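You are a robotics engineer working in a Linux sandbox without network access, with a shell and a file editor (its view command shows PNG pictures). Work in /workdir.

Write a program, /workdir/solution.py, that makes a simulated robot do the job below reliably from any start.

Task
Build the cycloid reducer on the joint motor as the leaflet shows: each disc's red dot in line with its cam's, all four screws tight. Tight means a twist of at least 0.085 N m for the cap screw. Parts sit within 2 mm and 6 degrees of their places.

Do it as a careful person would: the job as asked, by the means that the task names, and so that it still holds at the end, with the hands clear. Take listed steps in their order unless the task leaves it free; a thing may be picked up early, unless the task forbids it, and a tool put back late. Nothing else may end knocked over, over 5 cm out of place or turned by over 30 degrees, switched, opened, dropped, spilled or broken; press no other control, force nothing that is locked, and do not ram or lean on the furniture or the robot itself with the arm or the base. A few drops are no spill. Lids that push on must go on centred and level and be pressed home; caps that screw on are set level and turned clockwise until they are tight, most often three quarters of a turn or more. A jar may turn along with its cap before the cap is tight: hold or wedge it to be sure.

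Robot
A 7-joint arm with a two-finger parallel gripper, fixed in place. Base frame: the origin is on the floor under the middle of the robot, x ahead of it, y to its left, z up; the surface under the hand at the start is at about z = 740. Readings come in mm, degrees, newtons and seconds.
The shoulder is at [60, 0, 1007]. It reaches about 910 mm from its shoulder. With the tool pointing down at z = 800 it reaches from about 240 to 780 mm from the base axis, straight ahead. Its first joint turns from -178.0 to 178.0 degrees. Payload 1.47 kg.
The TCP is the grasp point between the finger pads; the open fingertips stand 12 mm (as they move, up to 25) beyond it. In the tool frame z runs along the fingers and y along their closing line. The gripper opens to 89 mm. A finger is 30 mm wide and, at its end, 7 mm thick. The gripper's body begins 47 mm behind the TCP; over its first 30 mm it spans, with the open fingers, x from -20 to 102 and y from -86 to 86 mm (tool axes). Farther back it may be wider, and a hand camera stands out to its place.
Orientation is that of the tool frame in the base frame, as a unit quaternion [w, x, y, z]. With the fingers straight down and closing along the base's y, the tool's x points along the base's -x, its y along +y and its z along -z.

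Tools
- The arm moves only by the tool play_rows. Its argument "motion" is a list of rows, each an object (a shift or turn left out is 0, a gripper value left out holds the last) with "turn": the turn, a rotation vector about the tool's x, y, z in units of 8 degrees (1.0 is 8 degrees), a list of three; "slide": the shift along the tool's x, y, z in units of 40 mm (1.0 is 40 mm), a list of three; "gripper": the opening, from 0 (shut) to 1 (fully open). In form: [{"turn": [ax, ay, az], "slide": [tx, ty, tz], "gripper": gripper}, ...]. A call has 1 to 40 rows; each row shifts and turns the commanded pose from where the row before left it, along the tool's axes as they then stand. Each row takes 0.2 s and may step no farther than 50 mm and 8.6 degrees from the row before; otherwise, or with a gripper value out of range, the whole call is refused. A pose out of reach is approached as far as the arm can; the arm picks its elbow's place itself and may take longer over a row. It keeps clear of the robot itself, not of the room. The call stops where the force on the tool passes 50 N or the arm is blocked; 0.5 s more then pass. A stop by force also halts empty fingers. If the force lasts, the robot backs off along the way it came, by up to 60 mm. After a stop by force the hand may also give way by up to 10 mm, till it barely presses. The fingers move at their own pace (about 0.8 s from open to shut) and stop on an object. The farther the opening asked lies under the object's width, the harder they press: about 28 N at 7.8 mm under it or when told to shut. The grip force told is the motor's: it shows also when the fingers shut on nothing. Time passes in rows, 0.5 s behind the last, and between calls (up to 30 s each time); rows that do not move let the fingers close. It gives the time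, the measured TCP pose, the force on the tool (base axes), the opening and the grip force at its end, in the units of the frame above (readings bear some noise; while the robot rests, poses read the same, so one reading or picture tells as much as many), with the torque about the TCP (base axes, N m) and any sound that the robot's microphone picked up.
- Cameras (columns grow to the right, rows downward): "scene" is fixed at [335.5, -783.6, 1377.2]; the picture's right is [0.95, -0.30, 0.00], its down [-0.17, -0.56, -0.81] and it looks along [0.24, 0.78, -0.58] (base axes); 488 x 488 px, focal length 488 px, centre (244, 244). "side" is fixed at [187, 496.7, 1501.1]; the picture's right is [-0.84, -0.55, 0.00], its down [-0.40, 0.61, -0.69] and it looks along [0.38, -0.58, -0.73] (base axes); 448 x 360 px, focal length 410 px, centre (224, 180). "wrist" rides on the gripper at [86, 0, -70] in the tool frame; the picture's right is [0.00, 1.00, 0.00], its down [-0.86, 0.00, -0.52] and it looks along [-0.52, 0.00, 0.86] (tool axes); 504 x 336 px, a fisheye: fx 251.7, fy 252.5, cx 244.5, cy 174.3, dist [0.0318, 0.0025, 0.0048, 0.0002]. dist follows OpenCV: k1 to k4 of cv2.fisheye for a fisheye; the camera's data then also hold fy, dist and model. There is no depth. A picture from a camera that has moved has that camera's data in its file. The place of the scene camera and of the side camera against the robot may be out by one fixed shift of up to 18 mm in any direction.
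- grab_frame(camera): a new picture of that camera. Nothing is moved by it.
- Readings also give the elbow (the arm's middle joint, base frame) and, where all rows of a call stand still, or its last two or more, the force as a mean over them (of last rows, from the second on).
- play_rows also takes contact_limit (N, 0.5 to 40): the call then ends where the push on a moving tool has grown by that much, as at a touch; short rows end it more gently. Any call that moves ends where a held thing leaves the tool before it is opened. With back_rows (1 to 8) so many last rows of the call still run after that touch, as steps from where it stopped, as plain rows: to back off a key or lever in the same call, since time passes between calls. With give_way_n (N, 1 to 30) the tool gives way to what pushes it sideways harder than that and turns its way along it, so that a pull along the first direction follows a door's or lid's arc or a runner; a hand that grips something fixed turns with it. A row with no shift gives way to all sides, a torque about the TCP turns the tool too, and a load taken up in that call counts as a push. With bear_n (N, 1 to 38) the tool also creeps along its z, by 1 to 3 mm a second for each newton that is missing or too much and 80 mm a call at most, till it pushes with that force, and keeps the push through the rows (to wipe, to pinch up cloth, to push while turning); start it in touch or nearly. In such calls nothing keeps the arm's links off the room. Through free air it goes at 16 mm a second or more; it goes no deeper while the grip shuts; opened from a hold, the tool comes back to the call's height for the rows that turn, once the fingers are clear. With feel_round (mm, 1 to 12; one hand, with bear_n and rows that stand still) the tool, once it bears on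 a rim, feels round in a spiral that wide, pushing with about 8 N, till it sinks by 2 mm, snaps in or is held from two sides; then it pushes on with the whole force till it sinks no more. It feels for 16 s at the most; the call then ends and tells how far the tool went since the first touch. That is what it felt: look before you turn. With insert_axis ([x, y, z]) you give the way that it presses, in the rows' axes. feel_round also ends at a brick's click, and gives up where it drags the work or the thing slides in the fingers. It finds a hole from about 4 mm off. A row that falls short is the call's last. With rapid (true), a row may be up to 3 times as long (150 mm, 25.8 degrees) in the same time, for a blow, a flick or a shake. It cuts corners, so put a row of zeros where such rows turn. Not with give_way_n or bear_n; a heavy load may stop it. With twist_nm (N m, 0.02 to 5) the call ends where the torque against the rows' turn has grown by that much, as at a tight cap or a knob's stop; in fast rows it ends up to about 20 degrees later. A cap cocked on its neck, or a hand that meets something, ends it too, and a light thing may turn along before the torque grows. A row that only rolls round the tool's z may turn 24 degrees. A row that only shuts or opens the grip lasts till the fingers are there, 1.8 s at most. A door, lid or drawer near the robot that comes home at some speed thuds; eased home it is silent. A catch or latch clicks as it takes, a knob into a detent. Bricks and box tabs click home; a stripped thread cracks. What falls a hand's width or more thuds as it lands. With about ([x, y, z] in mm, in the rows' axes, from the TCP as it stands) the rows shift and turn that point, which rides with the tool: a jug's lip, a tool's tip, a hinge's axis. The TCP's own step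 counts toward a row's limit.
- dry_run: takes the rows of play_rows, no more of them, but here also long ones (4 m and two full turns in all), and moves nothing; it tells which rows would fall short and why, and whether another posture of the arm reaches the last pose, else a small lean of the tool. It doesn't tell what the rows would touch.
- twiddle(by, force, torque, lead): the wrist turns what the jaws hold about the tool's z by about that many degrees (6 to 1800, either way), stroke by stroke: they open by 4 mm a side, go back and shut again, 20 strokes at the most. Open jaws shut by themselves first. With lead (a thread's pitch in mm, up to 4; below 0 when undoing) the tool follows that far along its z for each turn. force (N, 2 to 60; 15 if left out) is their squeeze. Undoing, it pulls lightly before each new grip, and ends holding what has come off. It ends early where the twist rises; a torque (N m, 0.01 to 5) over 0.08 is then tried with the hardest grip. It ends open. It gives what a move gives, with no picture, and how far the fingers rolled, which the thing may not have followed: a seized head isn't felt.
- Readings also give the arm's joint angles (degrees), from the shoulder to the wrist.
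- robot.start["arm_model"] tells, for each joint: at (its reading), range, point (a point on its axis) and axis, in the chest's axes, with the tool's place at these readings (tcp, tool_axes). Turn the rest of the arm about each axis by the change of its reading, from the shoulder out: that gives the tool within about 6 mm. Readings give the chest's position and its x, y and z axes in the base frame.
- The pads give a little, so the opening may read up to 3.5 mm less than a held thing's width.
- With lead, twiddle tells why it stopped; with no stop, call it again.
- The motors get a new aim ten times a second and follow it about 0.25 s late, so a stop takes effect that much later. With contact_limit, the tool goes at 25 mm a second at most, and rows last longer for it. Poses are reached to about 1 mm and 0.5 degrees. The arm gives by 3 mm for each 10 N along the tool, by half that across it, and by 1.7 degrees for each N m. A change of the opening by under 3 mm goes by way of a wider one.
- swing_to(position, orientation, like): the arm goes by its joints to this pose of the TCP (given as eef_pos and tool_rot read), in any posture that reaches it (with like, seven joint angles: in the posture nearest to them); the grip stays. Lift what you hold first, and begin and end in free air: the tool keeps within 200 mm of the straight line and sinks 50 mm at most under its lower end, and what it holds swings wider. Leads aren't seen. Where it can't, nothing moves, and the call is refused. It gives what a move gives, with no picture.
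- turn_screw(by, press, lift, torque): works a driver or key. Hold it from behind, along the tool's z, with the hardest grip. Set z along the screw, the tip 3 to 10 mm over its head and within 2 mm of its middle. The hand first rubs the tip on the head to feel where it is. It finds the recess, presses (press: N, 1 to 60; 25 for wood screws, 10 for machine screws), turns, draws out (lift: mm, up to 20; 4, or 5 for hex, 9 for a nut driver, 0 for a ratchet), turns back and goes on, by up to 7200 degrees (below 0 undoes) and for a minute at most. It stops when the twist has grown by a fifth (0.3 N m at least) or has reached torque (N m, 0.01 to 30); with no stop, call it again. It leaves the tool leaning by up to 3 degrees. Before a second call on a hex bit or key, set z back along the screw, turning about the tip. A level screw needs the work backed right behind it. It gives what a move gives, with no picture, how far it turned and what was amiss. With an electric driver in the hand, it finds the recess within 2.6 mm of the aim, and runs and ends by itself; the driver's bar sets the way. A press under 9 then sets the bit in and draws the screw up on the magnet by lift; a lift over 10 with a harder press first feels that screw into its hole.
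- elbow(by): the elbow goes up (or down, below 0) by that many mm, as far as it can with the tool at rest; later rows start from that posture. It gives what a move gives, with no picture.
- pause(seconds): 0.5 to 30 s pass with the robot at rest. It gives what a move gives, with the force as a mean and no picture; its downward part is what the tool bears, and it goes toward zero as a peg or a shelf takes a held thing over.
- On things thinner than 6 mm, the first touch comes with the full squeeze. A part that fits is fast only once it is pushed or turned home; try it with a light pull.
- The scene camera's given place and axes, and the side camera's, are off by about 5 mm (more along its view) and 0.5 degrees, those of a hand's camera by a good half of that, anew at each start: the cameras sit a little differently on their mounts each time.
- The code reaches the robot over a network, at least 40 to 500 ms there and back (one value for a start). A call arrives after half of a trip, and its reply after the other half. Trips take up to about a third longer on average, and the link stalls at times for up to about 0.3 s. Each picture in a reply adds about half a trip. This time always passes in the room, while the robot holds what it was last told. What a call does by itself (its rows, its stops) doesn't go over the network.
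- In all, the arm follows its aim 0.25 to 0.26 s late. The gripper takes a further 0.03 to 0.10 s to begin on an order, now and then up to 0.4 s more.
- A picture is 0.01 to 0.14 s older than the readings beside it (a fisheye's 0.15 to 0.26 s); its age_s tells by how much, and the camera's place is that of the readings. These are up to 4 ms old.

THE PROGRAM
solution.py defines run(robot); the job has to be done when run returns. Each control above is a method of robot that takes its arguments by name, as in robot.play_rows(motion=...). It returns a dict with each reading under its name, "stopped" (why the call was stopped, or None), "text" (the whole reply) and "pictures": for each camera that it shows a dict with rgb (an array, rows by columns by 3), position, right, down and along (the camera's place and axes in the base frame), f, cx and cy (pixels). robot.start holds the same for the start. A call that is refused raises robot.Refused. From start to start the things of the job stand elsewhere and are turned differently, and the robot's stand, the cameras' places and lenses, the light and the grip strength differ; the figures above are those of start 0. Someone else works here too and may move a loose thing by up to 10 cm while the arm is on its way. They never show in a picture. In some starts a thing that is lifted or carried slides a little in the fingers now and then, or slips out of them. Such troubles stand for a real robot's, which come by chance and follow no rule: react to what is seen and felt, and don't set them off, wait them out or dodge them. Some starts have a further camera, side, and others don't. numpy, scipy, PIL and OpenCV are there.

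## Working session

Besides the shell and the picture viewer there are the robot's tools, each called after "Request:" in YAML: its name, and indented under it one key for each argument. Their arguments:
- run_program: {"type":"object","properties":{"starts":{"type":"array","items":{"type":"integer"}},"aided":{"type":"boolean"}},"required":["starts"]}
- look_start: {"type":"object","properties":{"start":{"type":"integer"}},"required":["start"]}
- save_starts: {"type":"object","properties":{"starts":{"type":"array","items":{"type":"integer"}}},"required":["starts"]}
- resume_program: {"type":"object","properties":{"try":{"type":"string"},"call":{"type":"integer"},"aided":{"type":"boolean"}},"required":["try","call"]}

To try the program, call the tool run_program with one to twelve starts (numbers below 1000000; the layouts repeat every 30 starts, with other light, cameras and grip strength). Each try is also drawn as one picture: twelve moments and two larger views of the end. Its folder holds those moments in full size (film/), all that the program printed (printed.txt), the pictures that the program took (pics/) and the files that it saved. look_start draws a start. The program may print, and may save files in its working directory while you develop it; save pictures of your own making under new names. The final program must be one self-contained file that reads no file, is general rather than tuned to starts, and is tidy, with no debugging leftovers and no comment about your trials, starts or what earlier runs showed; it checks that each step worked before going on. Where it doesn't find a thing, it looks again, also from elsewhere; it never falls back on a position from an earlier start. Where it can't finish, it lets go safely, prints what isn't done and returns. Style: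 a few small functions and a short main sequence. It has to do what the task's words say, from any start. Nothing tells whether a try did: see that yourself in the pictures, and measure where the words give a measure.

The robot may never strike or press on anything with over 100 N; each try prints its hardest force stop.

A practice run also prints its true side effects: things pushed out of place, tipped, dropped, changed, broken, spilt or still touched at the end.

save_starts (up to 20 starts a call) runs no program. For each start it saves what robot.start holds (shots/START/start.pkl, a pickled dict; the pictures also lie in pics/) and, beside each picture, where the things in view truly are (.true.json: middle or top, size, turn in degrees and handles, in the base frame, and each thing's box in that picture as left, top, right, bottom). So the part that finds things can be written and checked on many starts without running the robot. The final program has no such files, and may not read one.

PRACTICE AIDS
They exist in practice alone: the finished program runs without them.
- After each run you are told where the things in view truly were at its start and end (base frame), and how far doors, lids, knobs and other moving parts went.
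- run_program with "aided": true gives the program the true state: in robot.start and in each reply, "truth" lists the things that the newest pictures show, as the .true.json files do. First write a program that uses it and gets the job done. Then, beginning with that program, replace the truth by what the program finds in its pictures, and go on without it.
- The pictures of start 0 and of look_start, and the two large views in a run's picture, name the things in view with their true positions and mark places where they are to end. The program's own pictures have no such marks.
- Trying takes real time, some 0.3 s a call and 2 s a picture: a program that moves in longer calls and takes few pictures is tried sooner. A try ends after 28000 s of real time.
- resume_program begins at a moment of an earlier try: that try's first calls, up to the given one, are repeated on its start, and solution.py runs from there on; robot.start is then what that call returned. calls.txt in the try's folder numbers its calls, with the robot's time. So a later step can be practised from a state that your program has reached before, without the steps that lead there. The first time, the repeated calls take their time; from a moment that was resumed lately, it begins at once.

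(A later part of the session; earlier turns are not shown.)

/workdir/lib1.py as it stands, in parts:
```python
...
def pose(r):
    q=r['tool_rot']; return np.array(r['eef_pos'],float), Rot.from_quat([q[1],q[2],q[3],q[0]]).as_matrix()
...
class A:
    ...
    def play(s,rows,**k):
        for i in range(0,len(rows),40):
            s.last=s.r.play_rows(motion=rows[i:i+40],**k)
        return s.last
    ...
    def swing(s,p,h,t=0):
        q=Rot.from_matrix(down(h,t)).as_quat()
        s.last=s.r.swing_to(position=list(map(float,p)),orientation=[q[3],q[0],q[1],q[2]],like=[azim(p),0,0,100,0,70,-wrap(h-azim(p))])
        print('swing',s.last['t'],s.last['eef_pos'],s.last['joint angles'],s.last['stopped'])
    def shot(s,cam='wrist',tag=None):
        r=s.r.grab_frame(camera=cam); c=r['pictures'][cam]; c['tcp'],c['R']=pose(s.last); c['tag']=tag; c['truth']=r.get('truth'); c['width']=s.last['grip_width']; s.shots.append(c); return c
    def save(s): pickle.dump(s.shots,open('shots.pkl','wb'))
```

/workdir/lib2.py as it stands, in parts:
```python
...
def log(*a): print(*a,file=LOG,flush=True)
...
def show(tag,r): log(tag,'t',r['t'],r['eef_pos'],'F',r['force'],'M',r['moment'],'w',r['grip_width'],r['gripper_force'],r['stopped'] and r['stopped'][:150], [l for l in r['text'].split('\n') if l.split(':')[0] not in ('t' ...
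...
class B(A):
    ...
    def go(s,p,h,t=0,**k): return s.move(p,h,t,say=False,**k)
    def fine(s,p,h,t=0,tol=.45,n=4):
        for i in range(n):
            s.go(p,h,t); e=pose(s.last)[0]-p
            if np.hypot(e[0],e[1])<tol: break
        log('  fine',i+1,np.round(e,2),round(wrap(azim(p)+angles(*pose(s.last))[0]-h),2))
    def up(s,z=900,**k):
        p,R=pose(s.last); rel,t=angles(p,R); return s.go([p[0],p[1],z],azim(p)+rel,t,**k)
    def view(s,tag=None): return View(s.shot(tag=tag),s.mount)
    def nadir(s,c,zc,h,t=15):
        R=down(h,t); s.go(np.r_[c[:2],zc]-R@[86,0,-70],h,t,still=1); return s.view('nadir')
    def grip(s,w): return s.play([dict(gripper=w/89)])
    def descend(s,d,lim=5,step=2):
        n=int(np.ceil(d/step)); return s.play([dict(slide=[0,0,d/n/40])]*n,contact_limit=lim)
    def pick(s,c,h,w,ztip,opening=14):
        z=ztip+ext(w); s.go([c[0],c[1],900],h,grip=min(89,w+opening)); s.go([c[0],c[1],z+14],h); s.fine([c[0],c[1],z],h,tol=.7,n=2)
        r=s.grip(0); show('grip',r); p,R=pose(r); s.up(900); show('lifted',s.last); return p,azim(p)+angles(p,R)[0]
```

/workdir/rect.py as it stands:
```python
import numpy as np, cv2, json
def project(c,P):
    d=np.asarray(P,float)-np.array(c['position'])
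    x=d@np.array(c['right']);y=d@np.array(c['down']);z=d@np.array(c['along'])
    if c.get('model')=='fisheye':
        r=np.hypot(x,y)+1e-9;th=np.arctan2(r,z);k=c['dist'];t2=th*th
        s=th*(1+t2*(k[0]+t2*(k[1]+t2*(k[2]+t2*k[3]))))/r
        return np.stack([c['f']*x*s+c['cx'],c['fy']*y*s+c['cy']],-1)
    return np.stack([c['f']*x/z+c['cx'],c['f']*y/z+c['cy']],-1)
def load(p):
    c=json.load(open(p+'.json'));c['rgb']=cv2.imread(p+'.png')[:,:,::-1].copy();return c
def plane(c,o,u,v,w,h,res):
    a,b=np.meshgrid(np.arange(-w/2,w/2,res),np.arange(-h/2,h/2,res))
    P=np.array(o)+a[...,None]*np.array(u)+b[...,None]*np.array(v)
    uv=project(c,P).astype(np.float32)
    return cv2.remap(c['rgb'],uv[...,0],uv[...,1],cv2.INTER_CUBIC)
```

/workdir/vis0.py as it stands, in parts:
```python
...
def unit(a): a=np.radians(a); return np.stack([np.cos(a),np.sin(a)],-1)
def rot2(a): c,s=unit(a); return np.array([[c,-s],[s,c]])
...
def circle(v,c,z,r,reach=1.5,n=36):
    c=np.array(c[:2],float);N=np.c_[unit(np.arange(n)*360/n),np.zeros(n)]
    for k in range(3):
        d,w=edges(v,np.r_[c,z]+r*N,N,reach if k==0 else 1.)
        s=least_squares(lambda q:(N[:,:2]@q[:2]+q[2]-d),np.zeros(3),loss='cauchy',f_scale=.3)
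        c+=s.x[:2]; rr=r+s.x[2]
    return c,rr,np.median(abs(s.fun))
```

View /workdir/v/m_scene0.png

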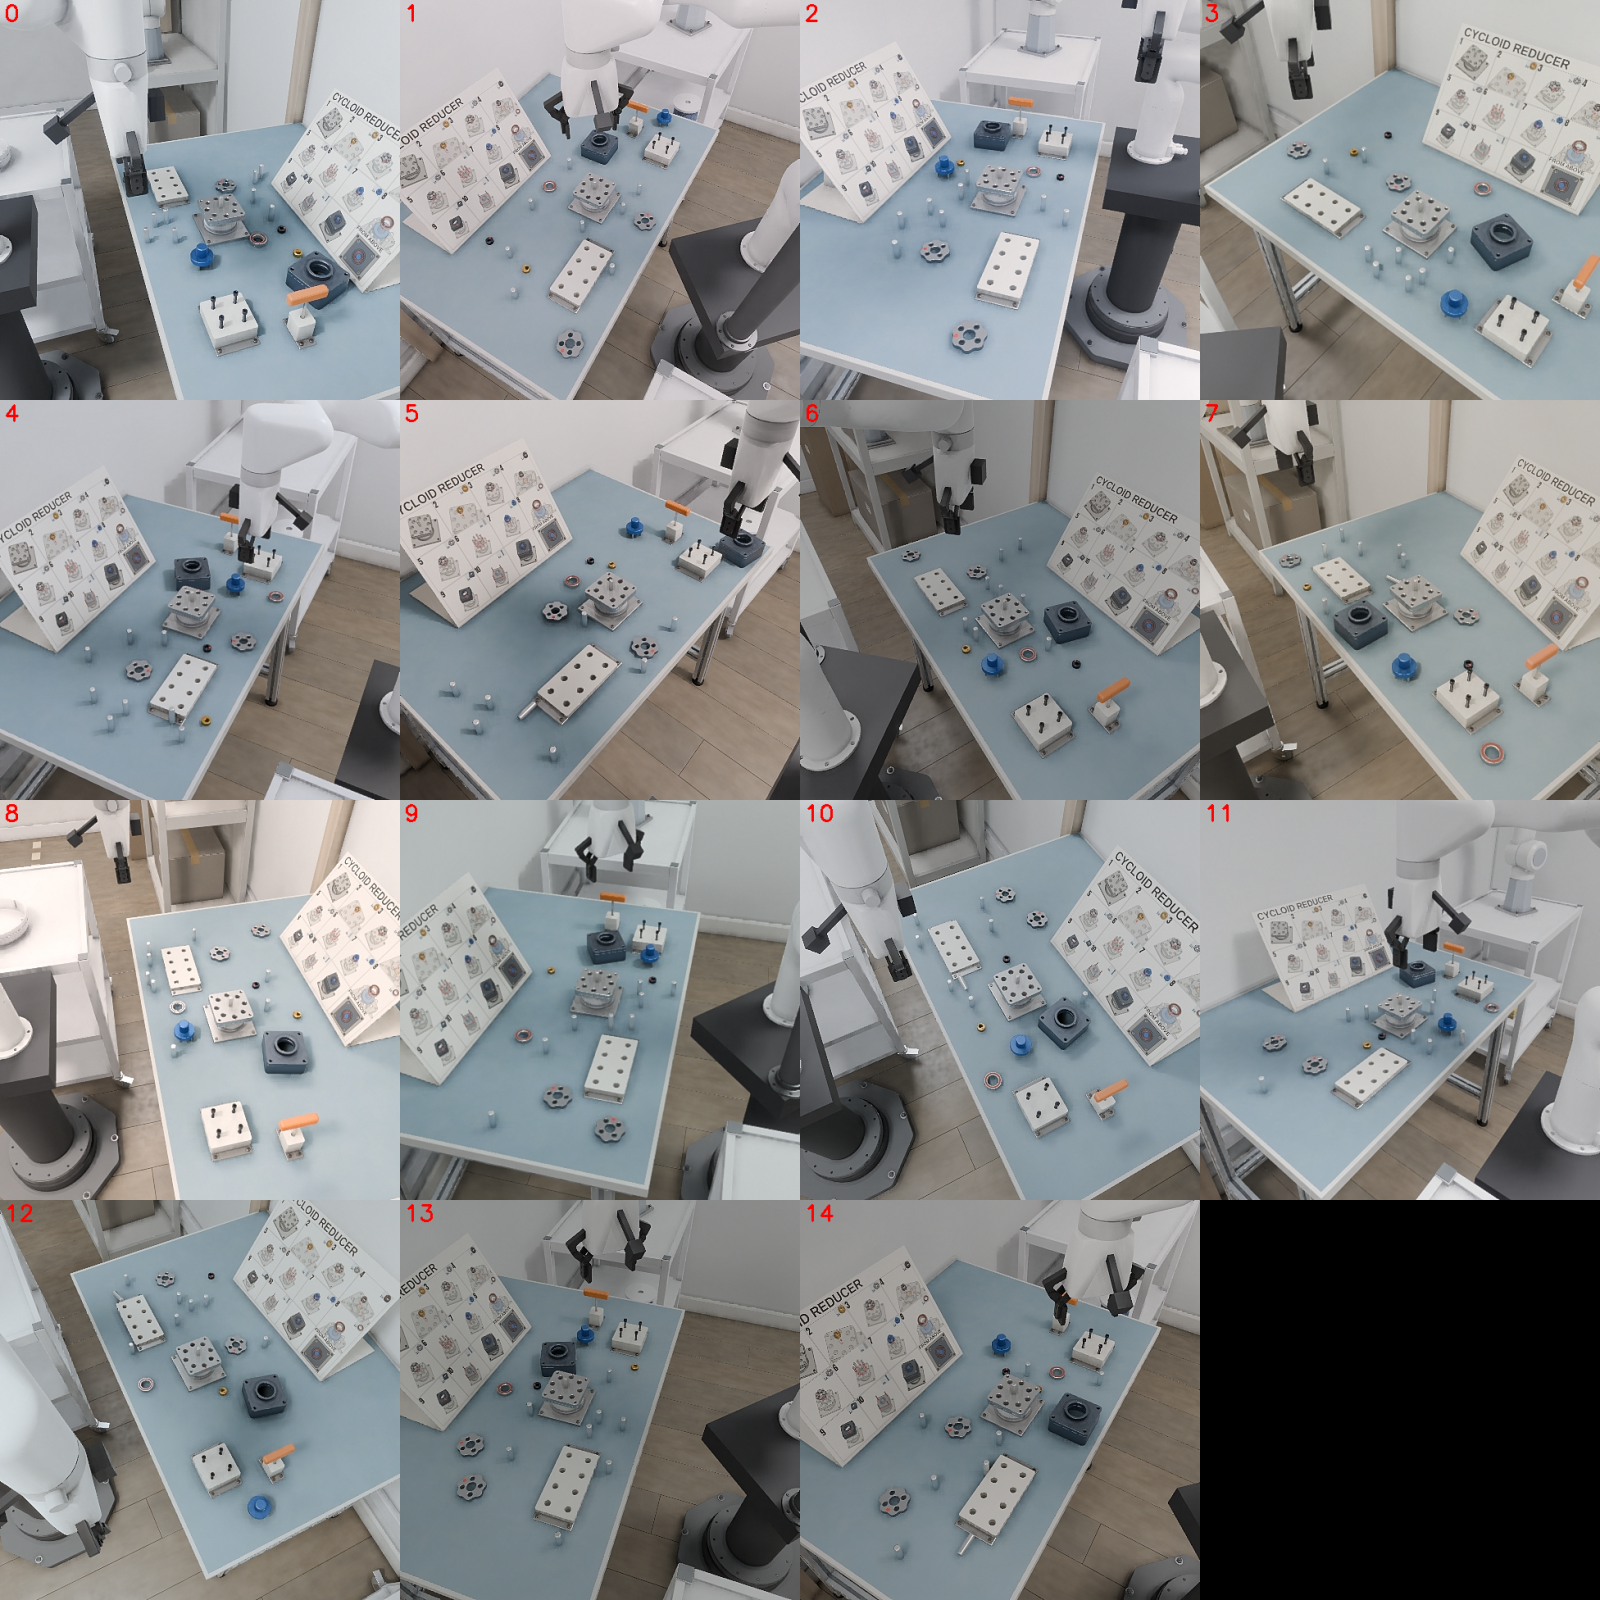

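View /workdir/v/m_scene1.png

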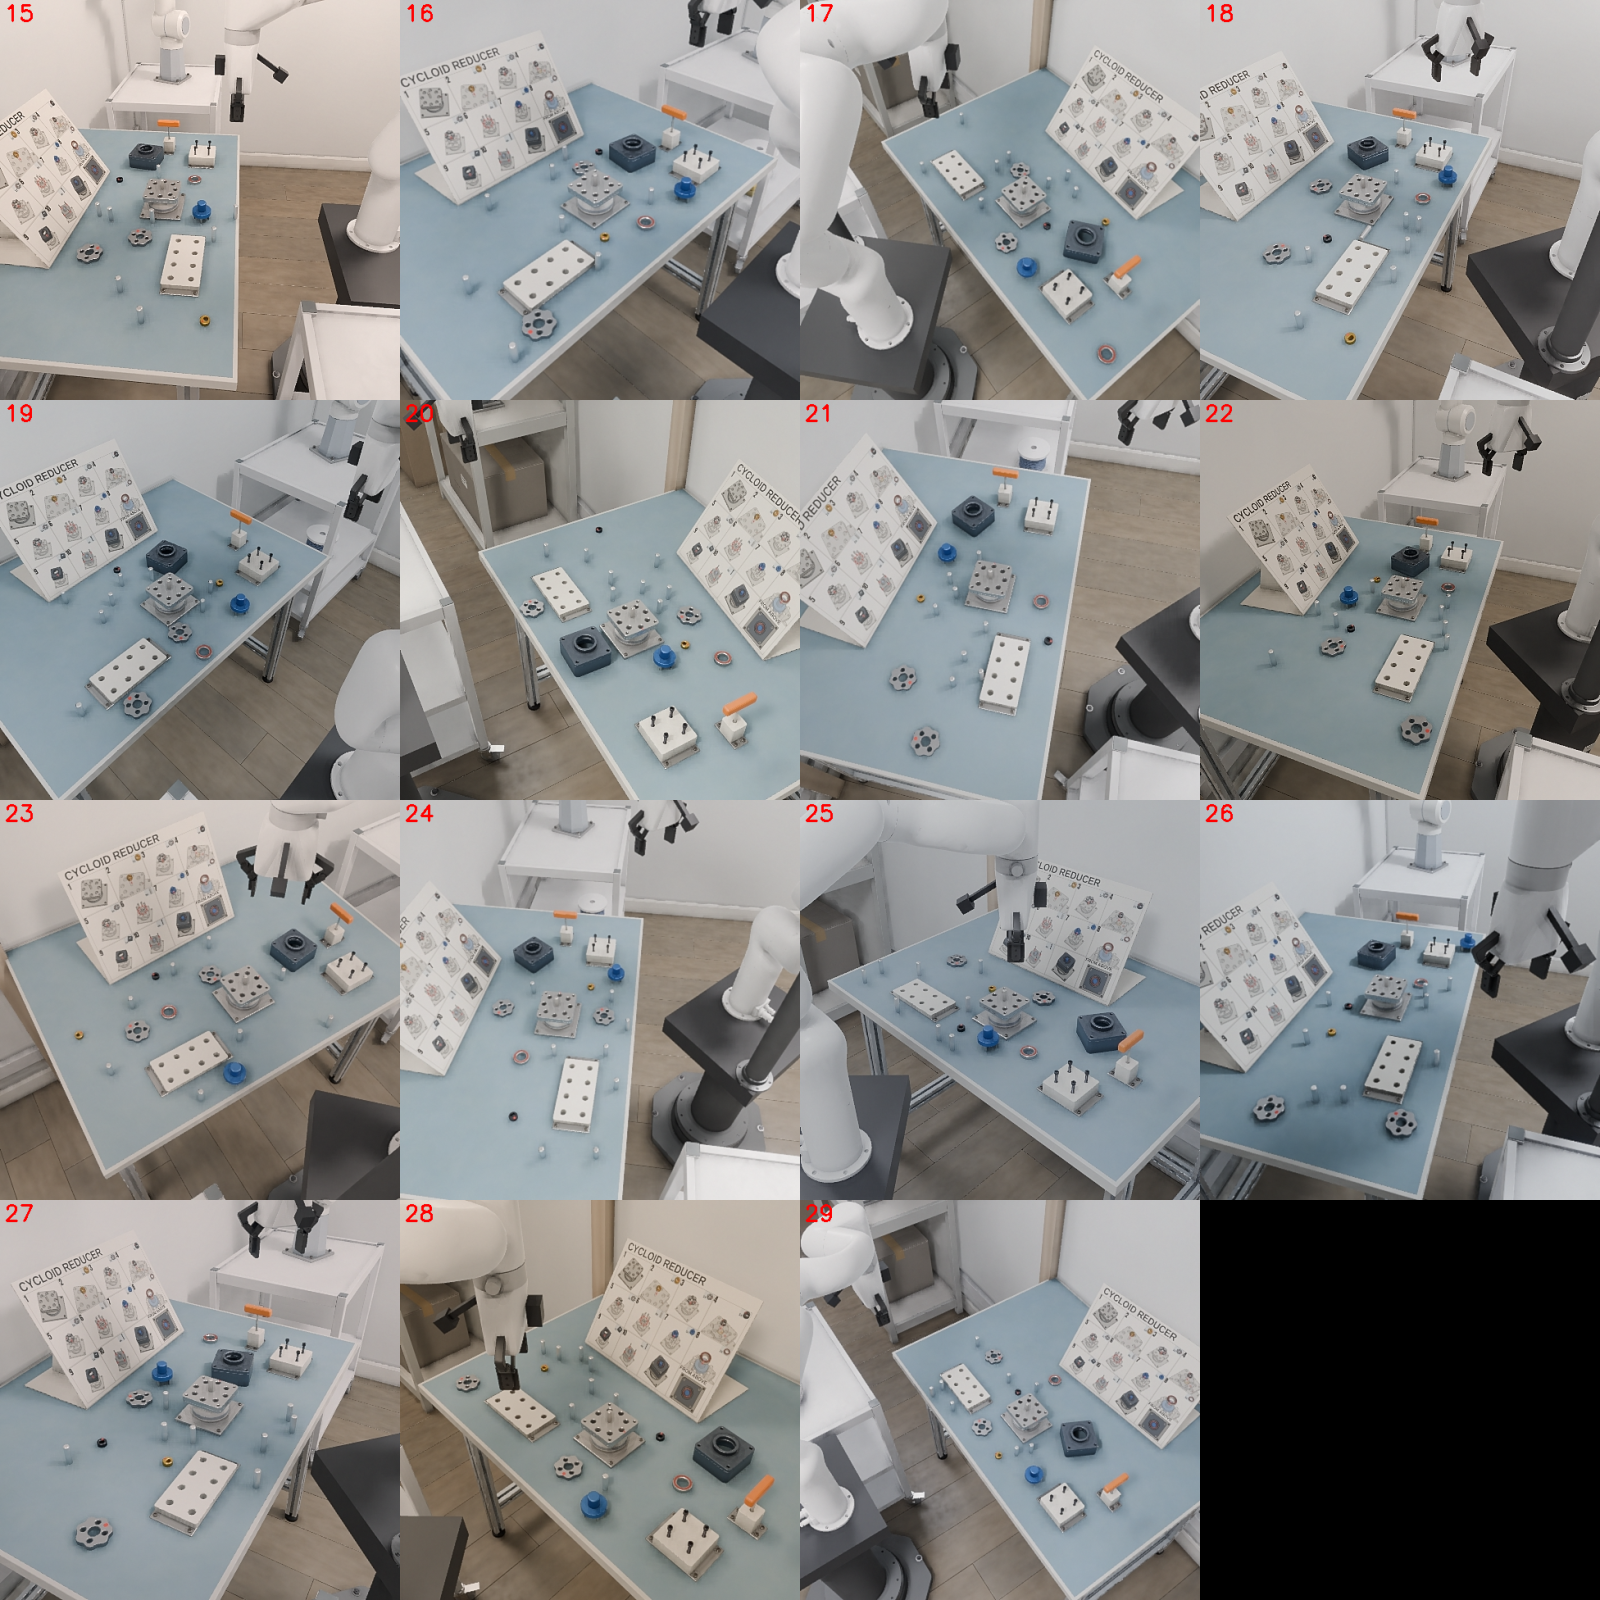

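```bash
cd /workdir; cat > exp.py <<'E'
def run(robot):
    a=B(robot)
    a.swing([430,-330,1000],-37+90)
    sc=robot.start['pictures']['scene']
    for h,t in ((-12,0),(78,0)):
        a.go([450,-450,1060],h,t,still=2)
        for w in (89,60,30,12):
            a.grip(w); a.shot('scene',tag=f'hand{h}_{w}')
            if h==78: a.shot('wrist',tag=f'fing{w}')
    a.go([520,-250,960],0,20,grip=89)
    for y,z in ((-270,860),(-150,860),(-30,860)):
        a.go([700,y,z+40],0,60,still=2); a.shot('wrist',tag='leaflet')
    a.save()
E
cat lib1.py vis0.py lib2.py exp.py > solution.py
```

```text
(no output)
```

Request:
run_program:
  starts: [0]

```text
start 0: the program ran to its end; ended at 31 s after 30 calls; force stops 0; side effects: none; picture: runs/009_start0/film.png
truly, at the start (base frame, mm): brass cam middle [739.0, -217.0, 745.0], turned 78.0 degrees; cycloid disc middle [438.0, 200.0, 745.0], turned 35.0 degrees; black cam middle [743.0, -131.0, 745.0], turned 166.0 degrees; cycloid disc middle [681.0, 86.0, 745.0], turned 107.0 degrees; steel roller middle [795.0, 105.0, 762.0], turned 17.0 degrees; steel roller middle [724.0, -2.0, 762.0], turned 153.0 degrees; steel roller middle [425.0, -71.0, 762.0], turned -124.0 degrees; steel roller middle [487.0, -92.0, 762.0], turned 12.0 degrees; steel roller middle [484.0, -15.0, 762.0], turned 51.0 degrees; steel roller middle [454.0, -20.0, 762.0], turned 82.0 degrees; steel roller middle [737.0, -82.0, 762.0], turned -130.0 degrees; steel roller middle [766.0, 80.0, 762.0], turned -178.0 degrees; output flange middle [524.0, -180.0, 767.0], turned -176.0 degrees; ball bearing middle [673.0, -148.0, 745.0], turned -3.0 degrees; reducer cover middle [729.0, -311.0, 767.0], turned -161.0 degrees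; cap screw middle [544.0, -367.0, 772.0], turned -90.0 degrees
truly, at the end (base frame, mm): brass cam middle [739.0, -217.0, 745.0], turned 78.0 degrees; cycloid disc middle [438.0, 200.0, 745.0], turned 35.0 degrees; black cam middle [743.0, -131.0, 745.0], turned 166.0 degrees; cycloid disc middle [681.0, 86.0, 745.0], turned 107.0 degrees; steel roller middle [795.0, 105.0, 762.0], turned 17.0 degrees; steel roller middle [724.0, -2.0, 762.0], turned 153.0 degrees; steel roller middle [425.0, -71.0, 762.0], turned -124.0 degrees; steel roller middle [487.0, -92.0, 762.0], turned 12.0 degrees; steel roller middle [484.0, -15.0, 762.0], turned 51.0 degrees; steel roller middle [454.0, -20.0, 762.0], turned 82.0 degrees; steel roller middle [737.0, -82.0, 762.0], turned -130.0 degrees; steel roller middle [766.0, 80.0, 762.0], turned -178.0 degrees; output flange middle [524.0, -180.0, 767.0], turned -176.0 degrees; ball bearing middle [673.0, -148.0, 745.0], turned -3.0 degrees; reducer cover middle [729.0, -311.0, 767.0], turned -161.0 degrees; cap screw middle [544.0, -367.0, 772.0], turned -90.0 degrees
swing 5.4 [429.7, -329.6, 999.7] [-36.6, 3.8, -5.3, 106.9, 0.5, 69.3, -95.2] None
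```

```bash
cd /workdir; cat > t.py <<'E'
import pickle,cv2,numpy as np
from rect import *
S=pickle.load(open('runs/009_start0/shots.pkl','rb'))
ims=[]
for c in S:
    if c['tag'].startswith('hand'):
        R=c['R'];p=c['tcp']
        d=np.array(c['position'])-p
        # plane most facing
        ax=1 if abs(d@R[:,0])>abs(d@R[:,1]) else 0
        im=plane(c,p-R[:,2]*80,R[:,ax],R[:,2],260,240,.6)
        im=np.ascontiguousarray(im)
        for g in range(-120,121,20):
            u=int((g+130)/.6); cv2.line(im,(u,0),(u,400),(255,0,0) if g==0 else (0,200,0),1)
        for g in range(-200,41,20):
            u=int((g+200)/.6); cv2.line(im,(0,u),(440,u),(255,0,0) if g==0 else (0,200,0),1)
        cv2.putText(im,c['tag']+'xy'[ax]+str(np.round(R.T@d)),(5,20),0,.5,(255,0,0),1)
        ims.append(im)
cv2.imwrite('v/a.png',np.vstack([np.hstack(ims[:4]),np.hstack(ims[4:])])[:,:,::-1])
L=[c['rgb'] for c in S if c['tag']=='leaflet']
cv2.imwrite('v/b.png',cv2.resize(np.vstack(L[:2]),None,fx=2,fy=2,interpolation=cv2.INTER_CUBIC)[:,:,::-1])
L=[c['rgb'] for c in S if c['tag'].startswith('fing')]
cv2.imwrite('v/c.png',np.vstack([np.hstack(L[:2]),np.hstack(L[2:])])[:,:,::-1])
E
python3 t.py
```

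```text
(no output)
```

View /workdir/v/a.png

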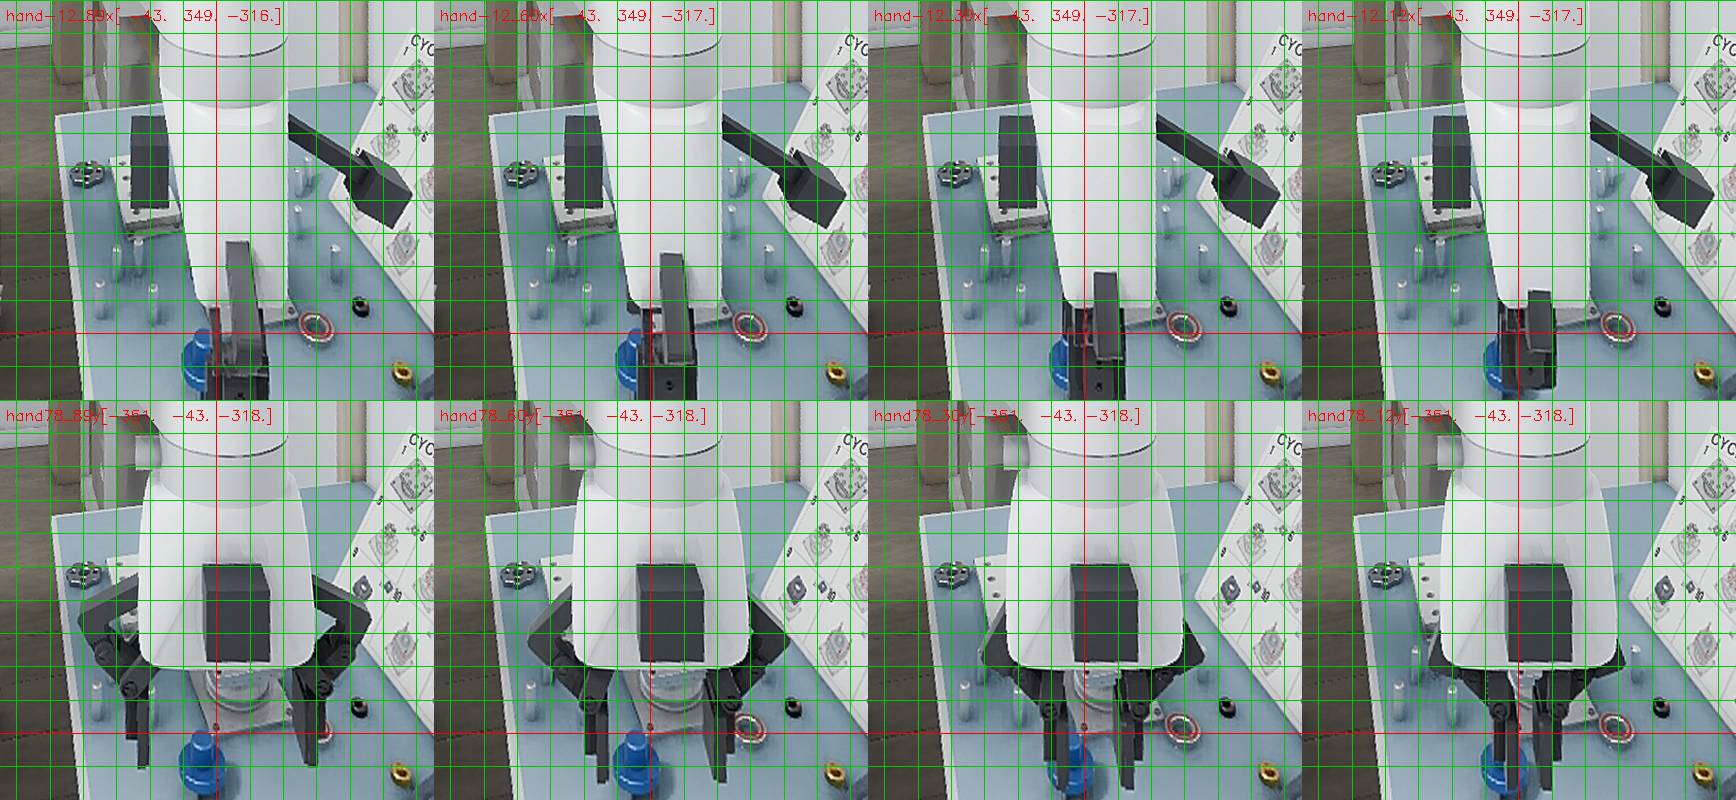

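View /workdir/v/b.png

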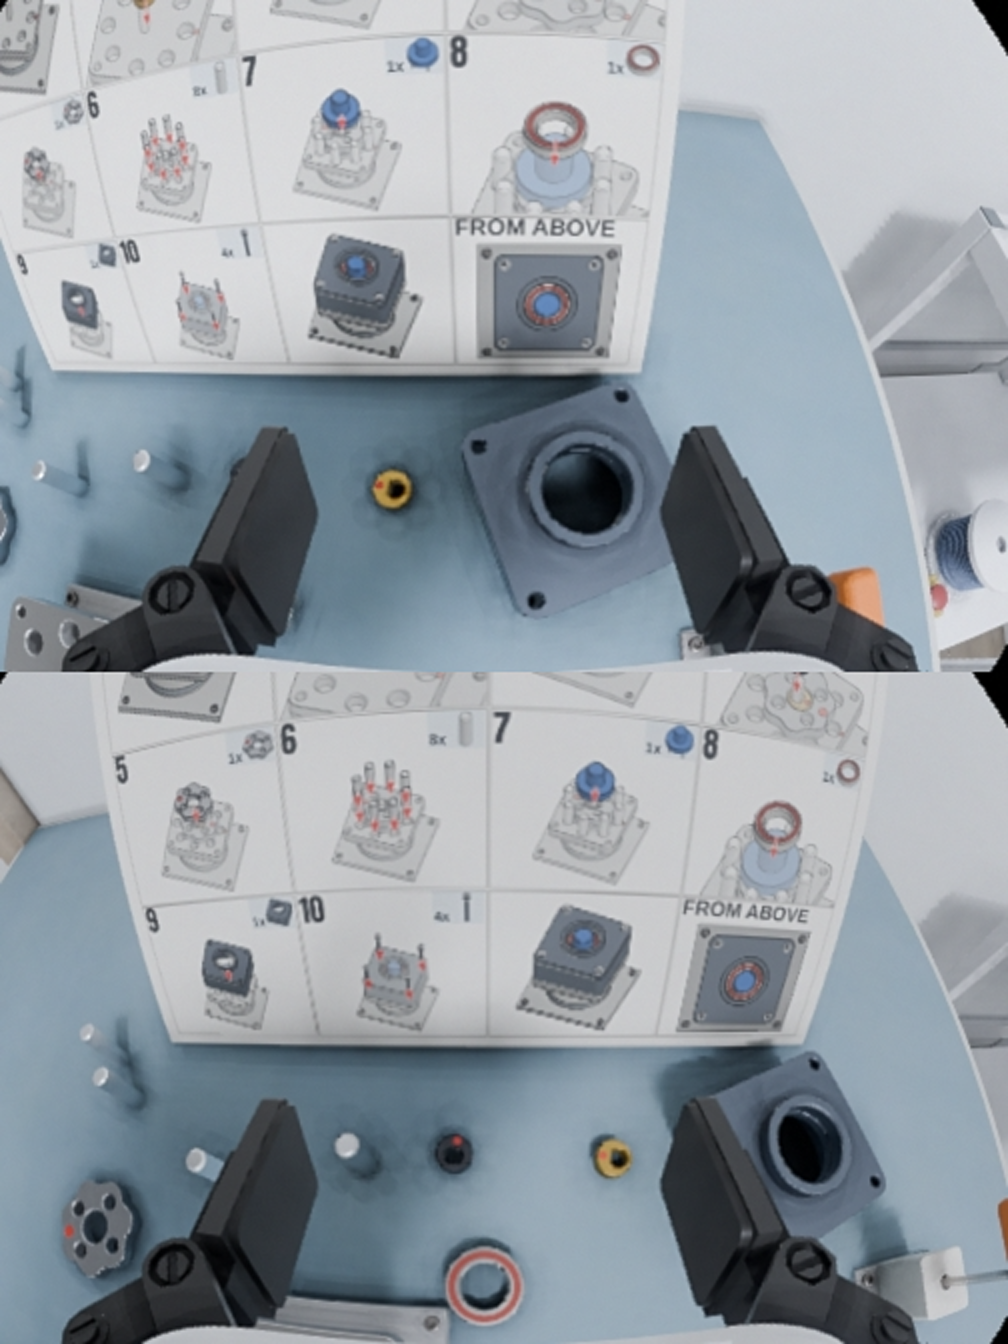

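View /workdir/v/c.png

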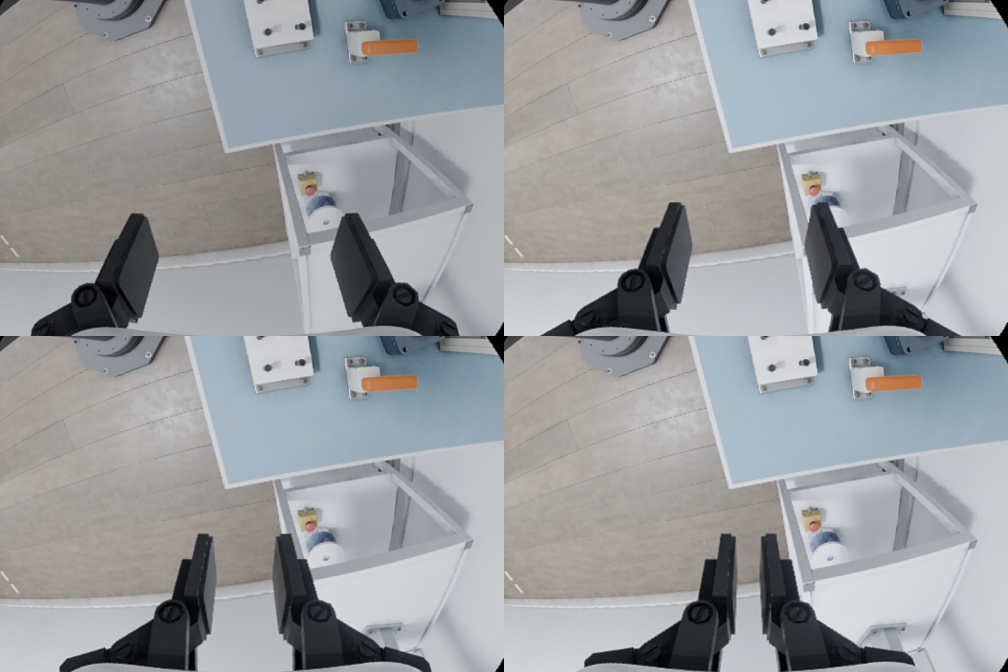

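```bash
cd /workdir; cat > exp.py <<'E'
M=np.array([606.75,-70.0])
def run(robot):
    a=B(robot); a.mount=np.array([.02,.29,.04,-.5,2.33,-2.05])
    a.swing([500,-250,960],-30)
    c=np.array([729,-311.])
    v=a.nadir(c,960,-30); c,r,e=circle(v,c,793.5,25.5,1.5); log('cover',c,r,e); a.up(900)
    a.go([640,-270,900],-30)
    h=-71;t=0
    p,h=a.pick(c,h,52,785.5); dz=p[2]-740; a.up(930); a.view('held'); show('w',robot.pause(seconds=1))
    hole=(c-p[:2])@rot2(h); h1=h+(180-(-161+360))
    h1=h-19
    a.go([*(M-rot2(h1)@hole),930],h1); a.fine([*(M-rot2(h1)@hole),806+dz],h1); show('cover down',a.descend(10,6)); a.grip(66); a.up(930)
    v=a.nadir(M,990,0); c,r,e=circle(v,M,855.5,25.5,1.5); log('cover on',c,r,e)
    H=[]
    for k in range(4):
        q,r,e=circle(v,M+53.03*unit(45+90*k),845.7,3.6,1.5); log('hole',q,r,e); H.append(q)
    a.up(930)
    v=a.nadir([524,-347],930,-30,20); a.up(930)
    v=a.nadir([544,-367],900,-30,20)
    c,r,e=circle(v,[544,-367],799.6,4.6,1.5); log('screw',c,r,e); a.up(900)
    p,h=a.pick(c,-45,10,792); dz=p[2]-744; a.up(940); a.view('held'); hole=np.array([((c-p[:2])@rot2(h))[0],0])
    h1=-45
    q=H[3]-rot2(h1)@hole
    a.go([*q,940],h1); a.fine([*q,849+dz],h1); a.view('over'); r=a.descend(52,4); show('screw down',r); log('tip',r['eef_pos'][2]-dz)
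    if r['eef_pos'][2]-dz>840:
        r=a.play([{}]*3,bear_n=8,feel_round=3); show('feel',r); r=a.descend(50,4); show('screw down',r); log('tip',r['eef_pos'][2]-dz)
    a.view('in')
    a.grip(20); z=pose(a.last)[0][2]
    a.fine([*H[3],852.6+25],h1); a.view('regrip')
    for i in range(3):
        r=a.last=robot.twiddle(by=1800,force=20,torque=.12,lead=1); show('twiddle',r); log(r['text']); a.view('tw')
    a.up(930); a.nadir(M,990,0)
    a.save()
E
cat lib1.py vis0.py lib2.py exp.py > solution.py
```

```text
(no output)
```

Request:
run_program:
  starts: [0]

```text
start 0: the program ran to its end; ended at 210 s after 59 calls; force stops 0; side effects: none; picture: runs/010_start0/film.png
truly, at the start (base frame, mm): brass cam middle [739.0, -217.0, 745.0], turned 78.0 degrees; cycloid disc middle [438.0, 200.0, 745.0], turned 35.0 degrees; black cam middle [743.0, -131.0, 745.0], turned 166.0 degrees; cycloid disc middle [681.0, 86.0, 745.0], turned 107.0 degrees; steel roller middle [795.0, 105.0, 762.0], turned 17.0 degrees; steel roller middle [724.0, -2.0, 762.0], turned 153.0 degrees; steel roller middle [425.0, -71.0, 762.0], turned -124.0 degrees; steel roller middle [487.0, -92.0, 762.0], turned 12.0 degrees; steel roller middle [484.0, -15.0, 762.0], turned 51.0 degrees; steel roller middle [454.0, -20.0, 762.0], turned 82.0 degrees; steel roller middle [737.0, -82.0, 762.0], turned -130.0 degrees; steel roller middle [766.0, 80.0, 762.0], turned -178.0 degrees; output flange middle [524.0, -180.0, 767.0], turned -176.0 degrees; ball bearing middle [673.0, -148.0, 745.0], turned -3.0 degrees; reducer cover middle [729.0, -311.0, 767.0], turned -161.0 degrees; cap screw middle [544.0, -367.0, 772.0], turned -90.0 degrees
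truly, at the end (base frame, mm): brass cam middle [739.0, -217.0, 745.0], turned 78.0 degrees; cycloid disc middle [438.0, 200.0, 745.0], turned 35.0 degrees; black cam middle [743.0, -131.0, 745.0], turned 166.0 degrees; cycloid disc middle [681.0, 86.0, 745.0], turned 107.0 degrees; steel roller middle [795.0, 105.0, 762.0], turned 17.0 degrees; steel roller middle [724.0, -2.0, 762.0], turned 153.0 degrees; steel roller middle [425.0, -71.0, 762.0], turned -124.0 degrees; steel roller middle [487.0, -92.0, 762.0], turned 12.0 degrees; steel roller middle [484.0, -15.0, 762.0], turned 51.0 degrees; steel roller middle [454.0, -20.0, 762.0], turned 82.0 degrees; steel roller middle [737.0, -82.0, 762.0], turned -130.0 degrees; steel roller middle [766.0, 80.0, 762.0], turned -178.0 degrees; output flange middle [524.0, -180.0, 767.0], turned -176.0 degrees; ball bearing middle [673.0, -148.0, 745.0], turned -3.0 degrees; reducer cover middle [729.0, -311.0, 767.0], turned -161.0 degrees; cap screw middle [644.0, -108.0, 823.0], turned -73.0 degrees
swing 3.5 [500.2, -249.7, 959.5] [-30.1, 7.4, 0.6, 109.2, 0.0, 63.5, 0.6] None
```

```bash
cd /workdir; cat runs/010_start0/log.txt | cut -c1-420; cat > sh.py <<'E'
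import pickle,cv2,numpy as np,sys
S=pickle.load(open(sys.argv[1]+'/shots.pkl','rb'))
idx=eval(sys.argv[2]) if len(sys.argv)>2 else range(len(S))
cols=int(sys.argv[3]) if len(sys.argv)>3 else 3
ims=[]
for i in idx:
    im=np.ascontiguousarray(S[i]['rgb']); im=cv2.resize(im,(504,336)); cv2.putText(im,f"{i} {S[i].get('tag')}",(5,20),0,.6,(255,0,0),2); ims.append(im)
while len(ims)%cols: ims.append(ims[0]*0)
cv2.imwrite('v/a.png',np.vstack([np.hstack(ims[i:i+cols]) for i in range(0,len(ims),cols)])[:,:,::-1])
E
python3 sh.py runs/010_start0
```

```text
cover [ 728.84208961 -309.6422026 ] 25.311592892525884 0.1059753268893582
  fine 2 [-15.64   7.84  39.87] 4.88
grip t 15.5 [713.2, -301.8, 847.6] F [0.3, -0.1, 0.1] M [-0.01, 0.0, -0.01] w 0.2 20.0 None ['mean force: [0.02, -0.01, 0.19]']
lifted t 16.6 [711.0, -300.5, 872.8] F [-0.3, 0.6, -0.6] M [0.0, 0.01, -0.03] w 0.2 20.1 None ['out of reach, approached as far as the arm can: row 2 (row 2: the arm is stretched; short by 26.0 mm and 0.0 degrees)']
w t 19.3 [709.0, -299.4, 891.1] F [0.2, 0.1, 0.5] M [0.0, 0.0, 0.01] w 0.2 20.4 None ['mean force: [0.35, -0.11, -0.02]']
  fine 4 [ 0.79 -0.51 -0.9 ] 0.31
cover down t 26.4 [594.4, -56.6, 903.4] F [1.0, -0.2, 0.5] M [0.0, 0.04, 0.02] w 0.2 20.3 None []
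cover on [606.018122   -69.52097366] 25.318408978583125 0.27031750577767005
hole [644.38733109 -33.01241106] 3.3511041373794455 0.1459417420951003
hole [570.56275718 -32.82448994] 3.696917486700173 0.1592951127196857
hole [ 569.20689837 -108.58562735] 3.507345979040175 0.31788207258047
hole [ 644.09763354 -107.35643459] 3.1462909831193375 0.149417713374149
screw [ 543.61774963 -366.1298082 ] 4.773921044912009 0.04201543162578948
  fine 1 [ 0.48 -0.37  0.01] 0.08
grip t 43.5 [544.1, -366.7, 817.3] F [-0.7, -0.2, 0.9] M [0.01, -0.01, 0.01] w 9.6 27.9 None ['mean force: [0.08, 0.03, 0.22]']
lifted t 44.5 [547.0, -364.8, 898.9] F [0.1, 1.0, -2.0] M [-0.02, -0.02, 0.0] w 9.6 27.8 None []
  fine 4 [ 0.48 -1.32  0.8 ] 0.19
screw down t 57.6 [645.0, -108.3, 874.5] F [-0.6, 2.1, -2.7] M [0.06, 0.02, 0.0] w 9.6 27.3 stopped in row 24: the force on the tool changed by as much as was asked; the commanded pose now lies on the row's line, as far along as the tool got []
tip 801.2
  fine 2 [-0.2  -0.24 -0.2 ] 0.1
twiddle t 121.0 [644.3, -107.3, 875.1] F [0.0, -0.3, -0.4] M [-0.01, 0.02, 0.01] w 14.8 0.0 None ['mean force: [0.13, 0.01, 0.06]', 'fingers rolled: 1050.0', 'strokes: 7']
t: 121.0
eef_pos: [644.3, -107.3, 875.1]
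tool_rot: [0.002, 0.137, 0.991, -0.002]
force: [0.0, -0.3, -0.4]
mean force: [0.13, 0.01, 0.06]
moment: [-0.01, 0.02, 0.01]
grip_width: 14.8
gripper_force: 0.0
joint angles: [17.7, 33.3, -35.0, 93.1, 21.0, 60.0, 172.3]
elbow: [258.6, 30.4, 1228.8]
chest position: [0.0, -0.1, 1007.1]
chest axes: [[1.0, 0.0, 0.0], [0.0, 1.0, 0.0], [0.0, 0.0, 1.0]]
fingers rolled: 1050.0
strokes: 7
twiddle t 187.4 [644.4, -107.8, 871.8] F [1.0, 0.1, -0.4] M [0.01, 0.02, 0.0] w 14.8 0.1 None ['mean force: [0.15, 0.14, 0.1]', 'fingers rolled: 1080.0', 'strokes: 7']
t: 187.4
eef_pos: [644.4, -107.8, 871.8]
tool_rot: [-0.004, 0.143, 0.99, 0.002]
force: [1.0, 0.1, -0.4]
mean force: [0.15, 0.14, 0.1]
moment: [0.01, 0.02, 0.0]
grip_width: 14.8
gripper_force: 0.1
joint angles: [17.5, 34.3, -35.4, 92.2, 22.2, 61.1, 172.2]
elbow: [263.6, 31.5, 1227.3]
chest position: [0.0, -0.1, 1007.1]
chest axes: [[1.0, 0.0, 0.0], [0.0, 1.0, 0.0], [0.0, 0.0, 1.0]]
fingers rolled: 1080.0
strokes: 7
twiddle t 206.7 [644.3, -107.4, 872.0] F [0.3, -1.0, -0.8] M [0.04, -0.03, -0.04] w 14.8 0.0 the twist at the wrist rose to the torque asked for ['mean force: [0.07, 0.02, 0.11]', 'fingers rolled: 22.0', 'strokes: 2']
t: 206.7
eef_pos: [644.3, -107.4, 872.0]
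tool_rot: [0.001, 0.924, -0.383, -0.004]
force: [0.3, -1.0, -0.8]
mean force: [0.07, 0.02, 0.11]
moment: [0.04, -0.03, -0.04]
grip_width: 14.8
gripper_force: 0.0
joint angles: [-3.0, 29.6, -9.1, 92.9, 5.2, 58.3, 31.4]
elbow: [247.9, -17.3, 1236.9]
chest position: [0.0, -0.1, 1007.1]
chest axes: [[1.0, 0.0, 0.0], [0.0, 1.0, 0.0], [0.0, 0.0, 1.0]]
fingers rolled: 22.0
strokes: 2
stopped: the twist at the wrist rose to the torque asked for
```

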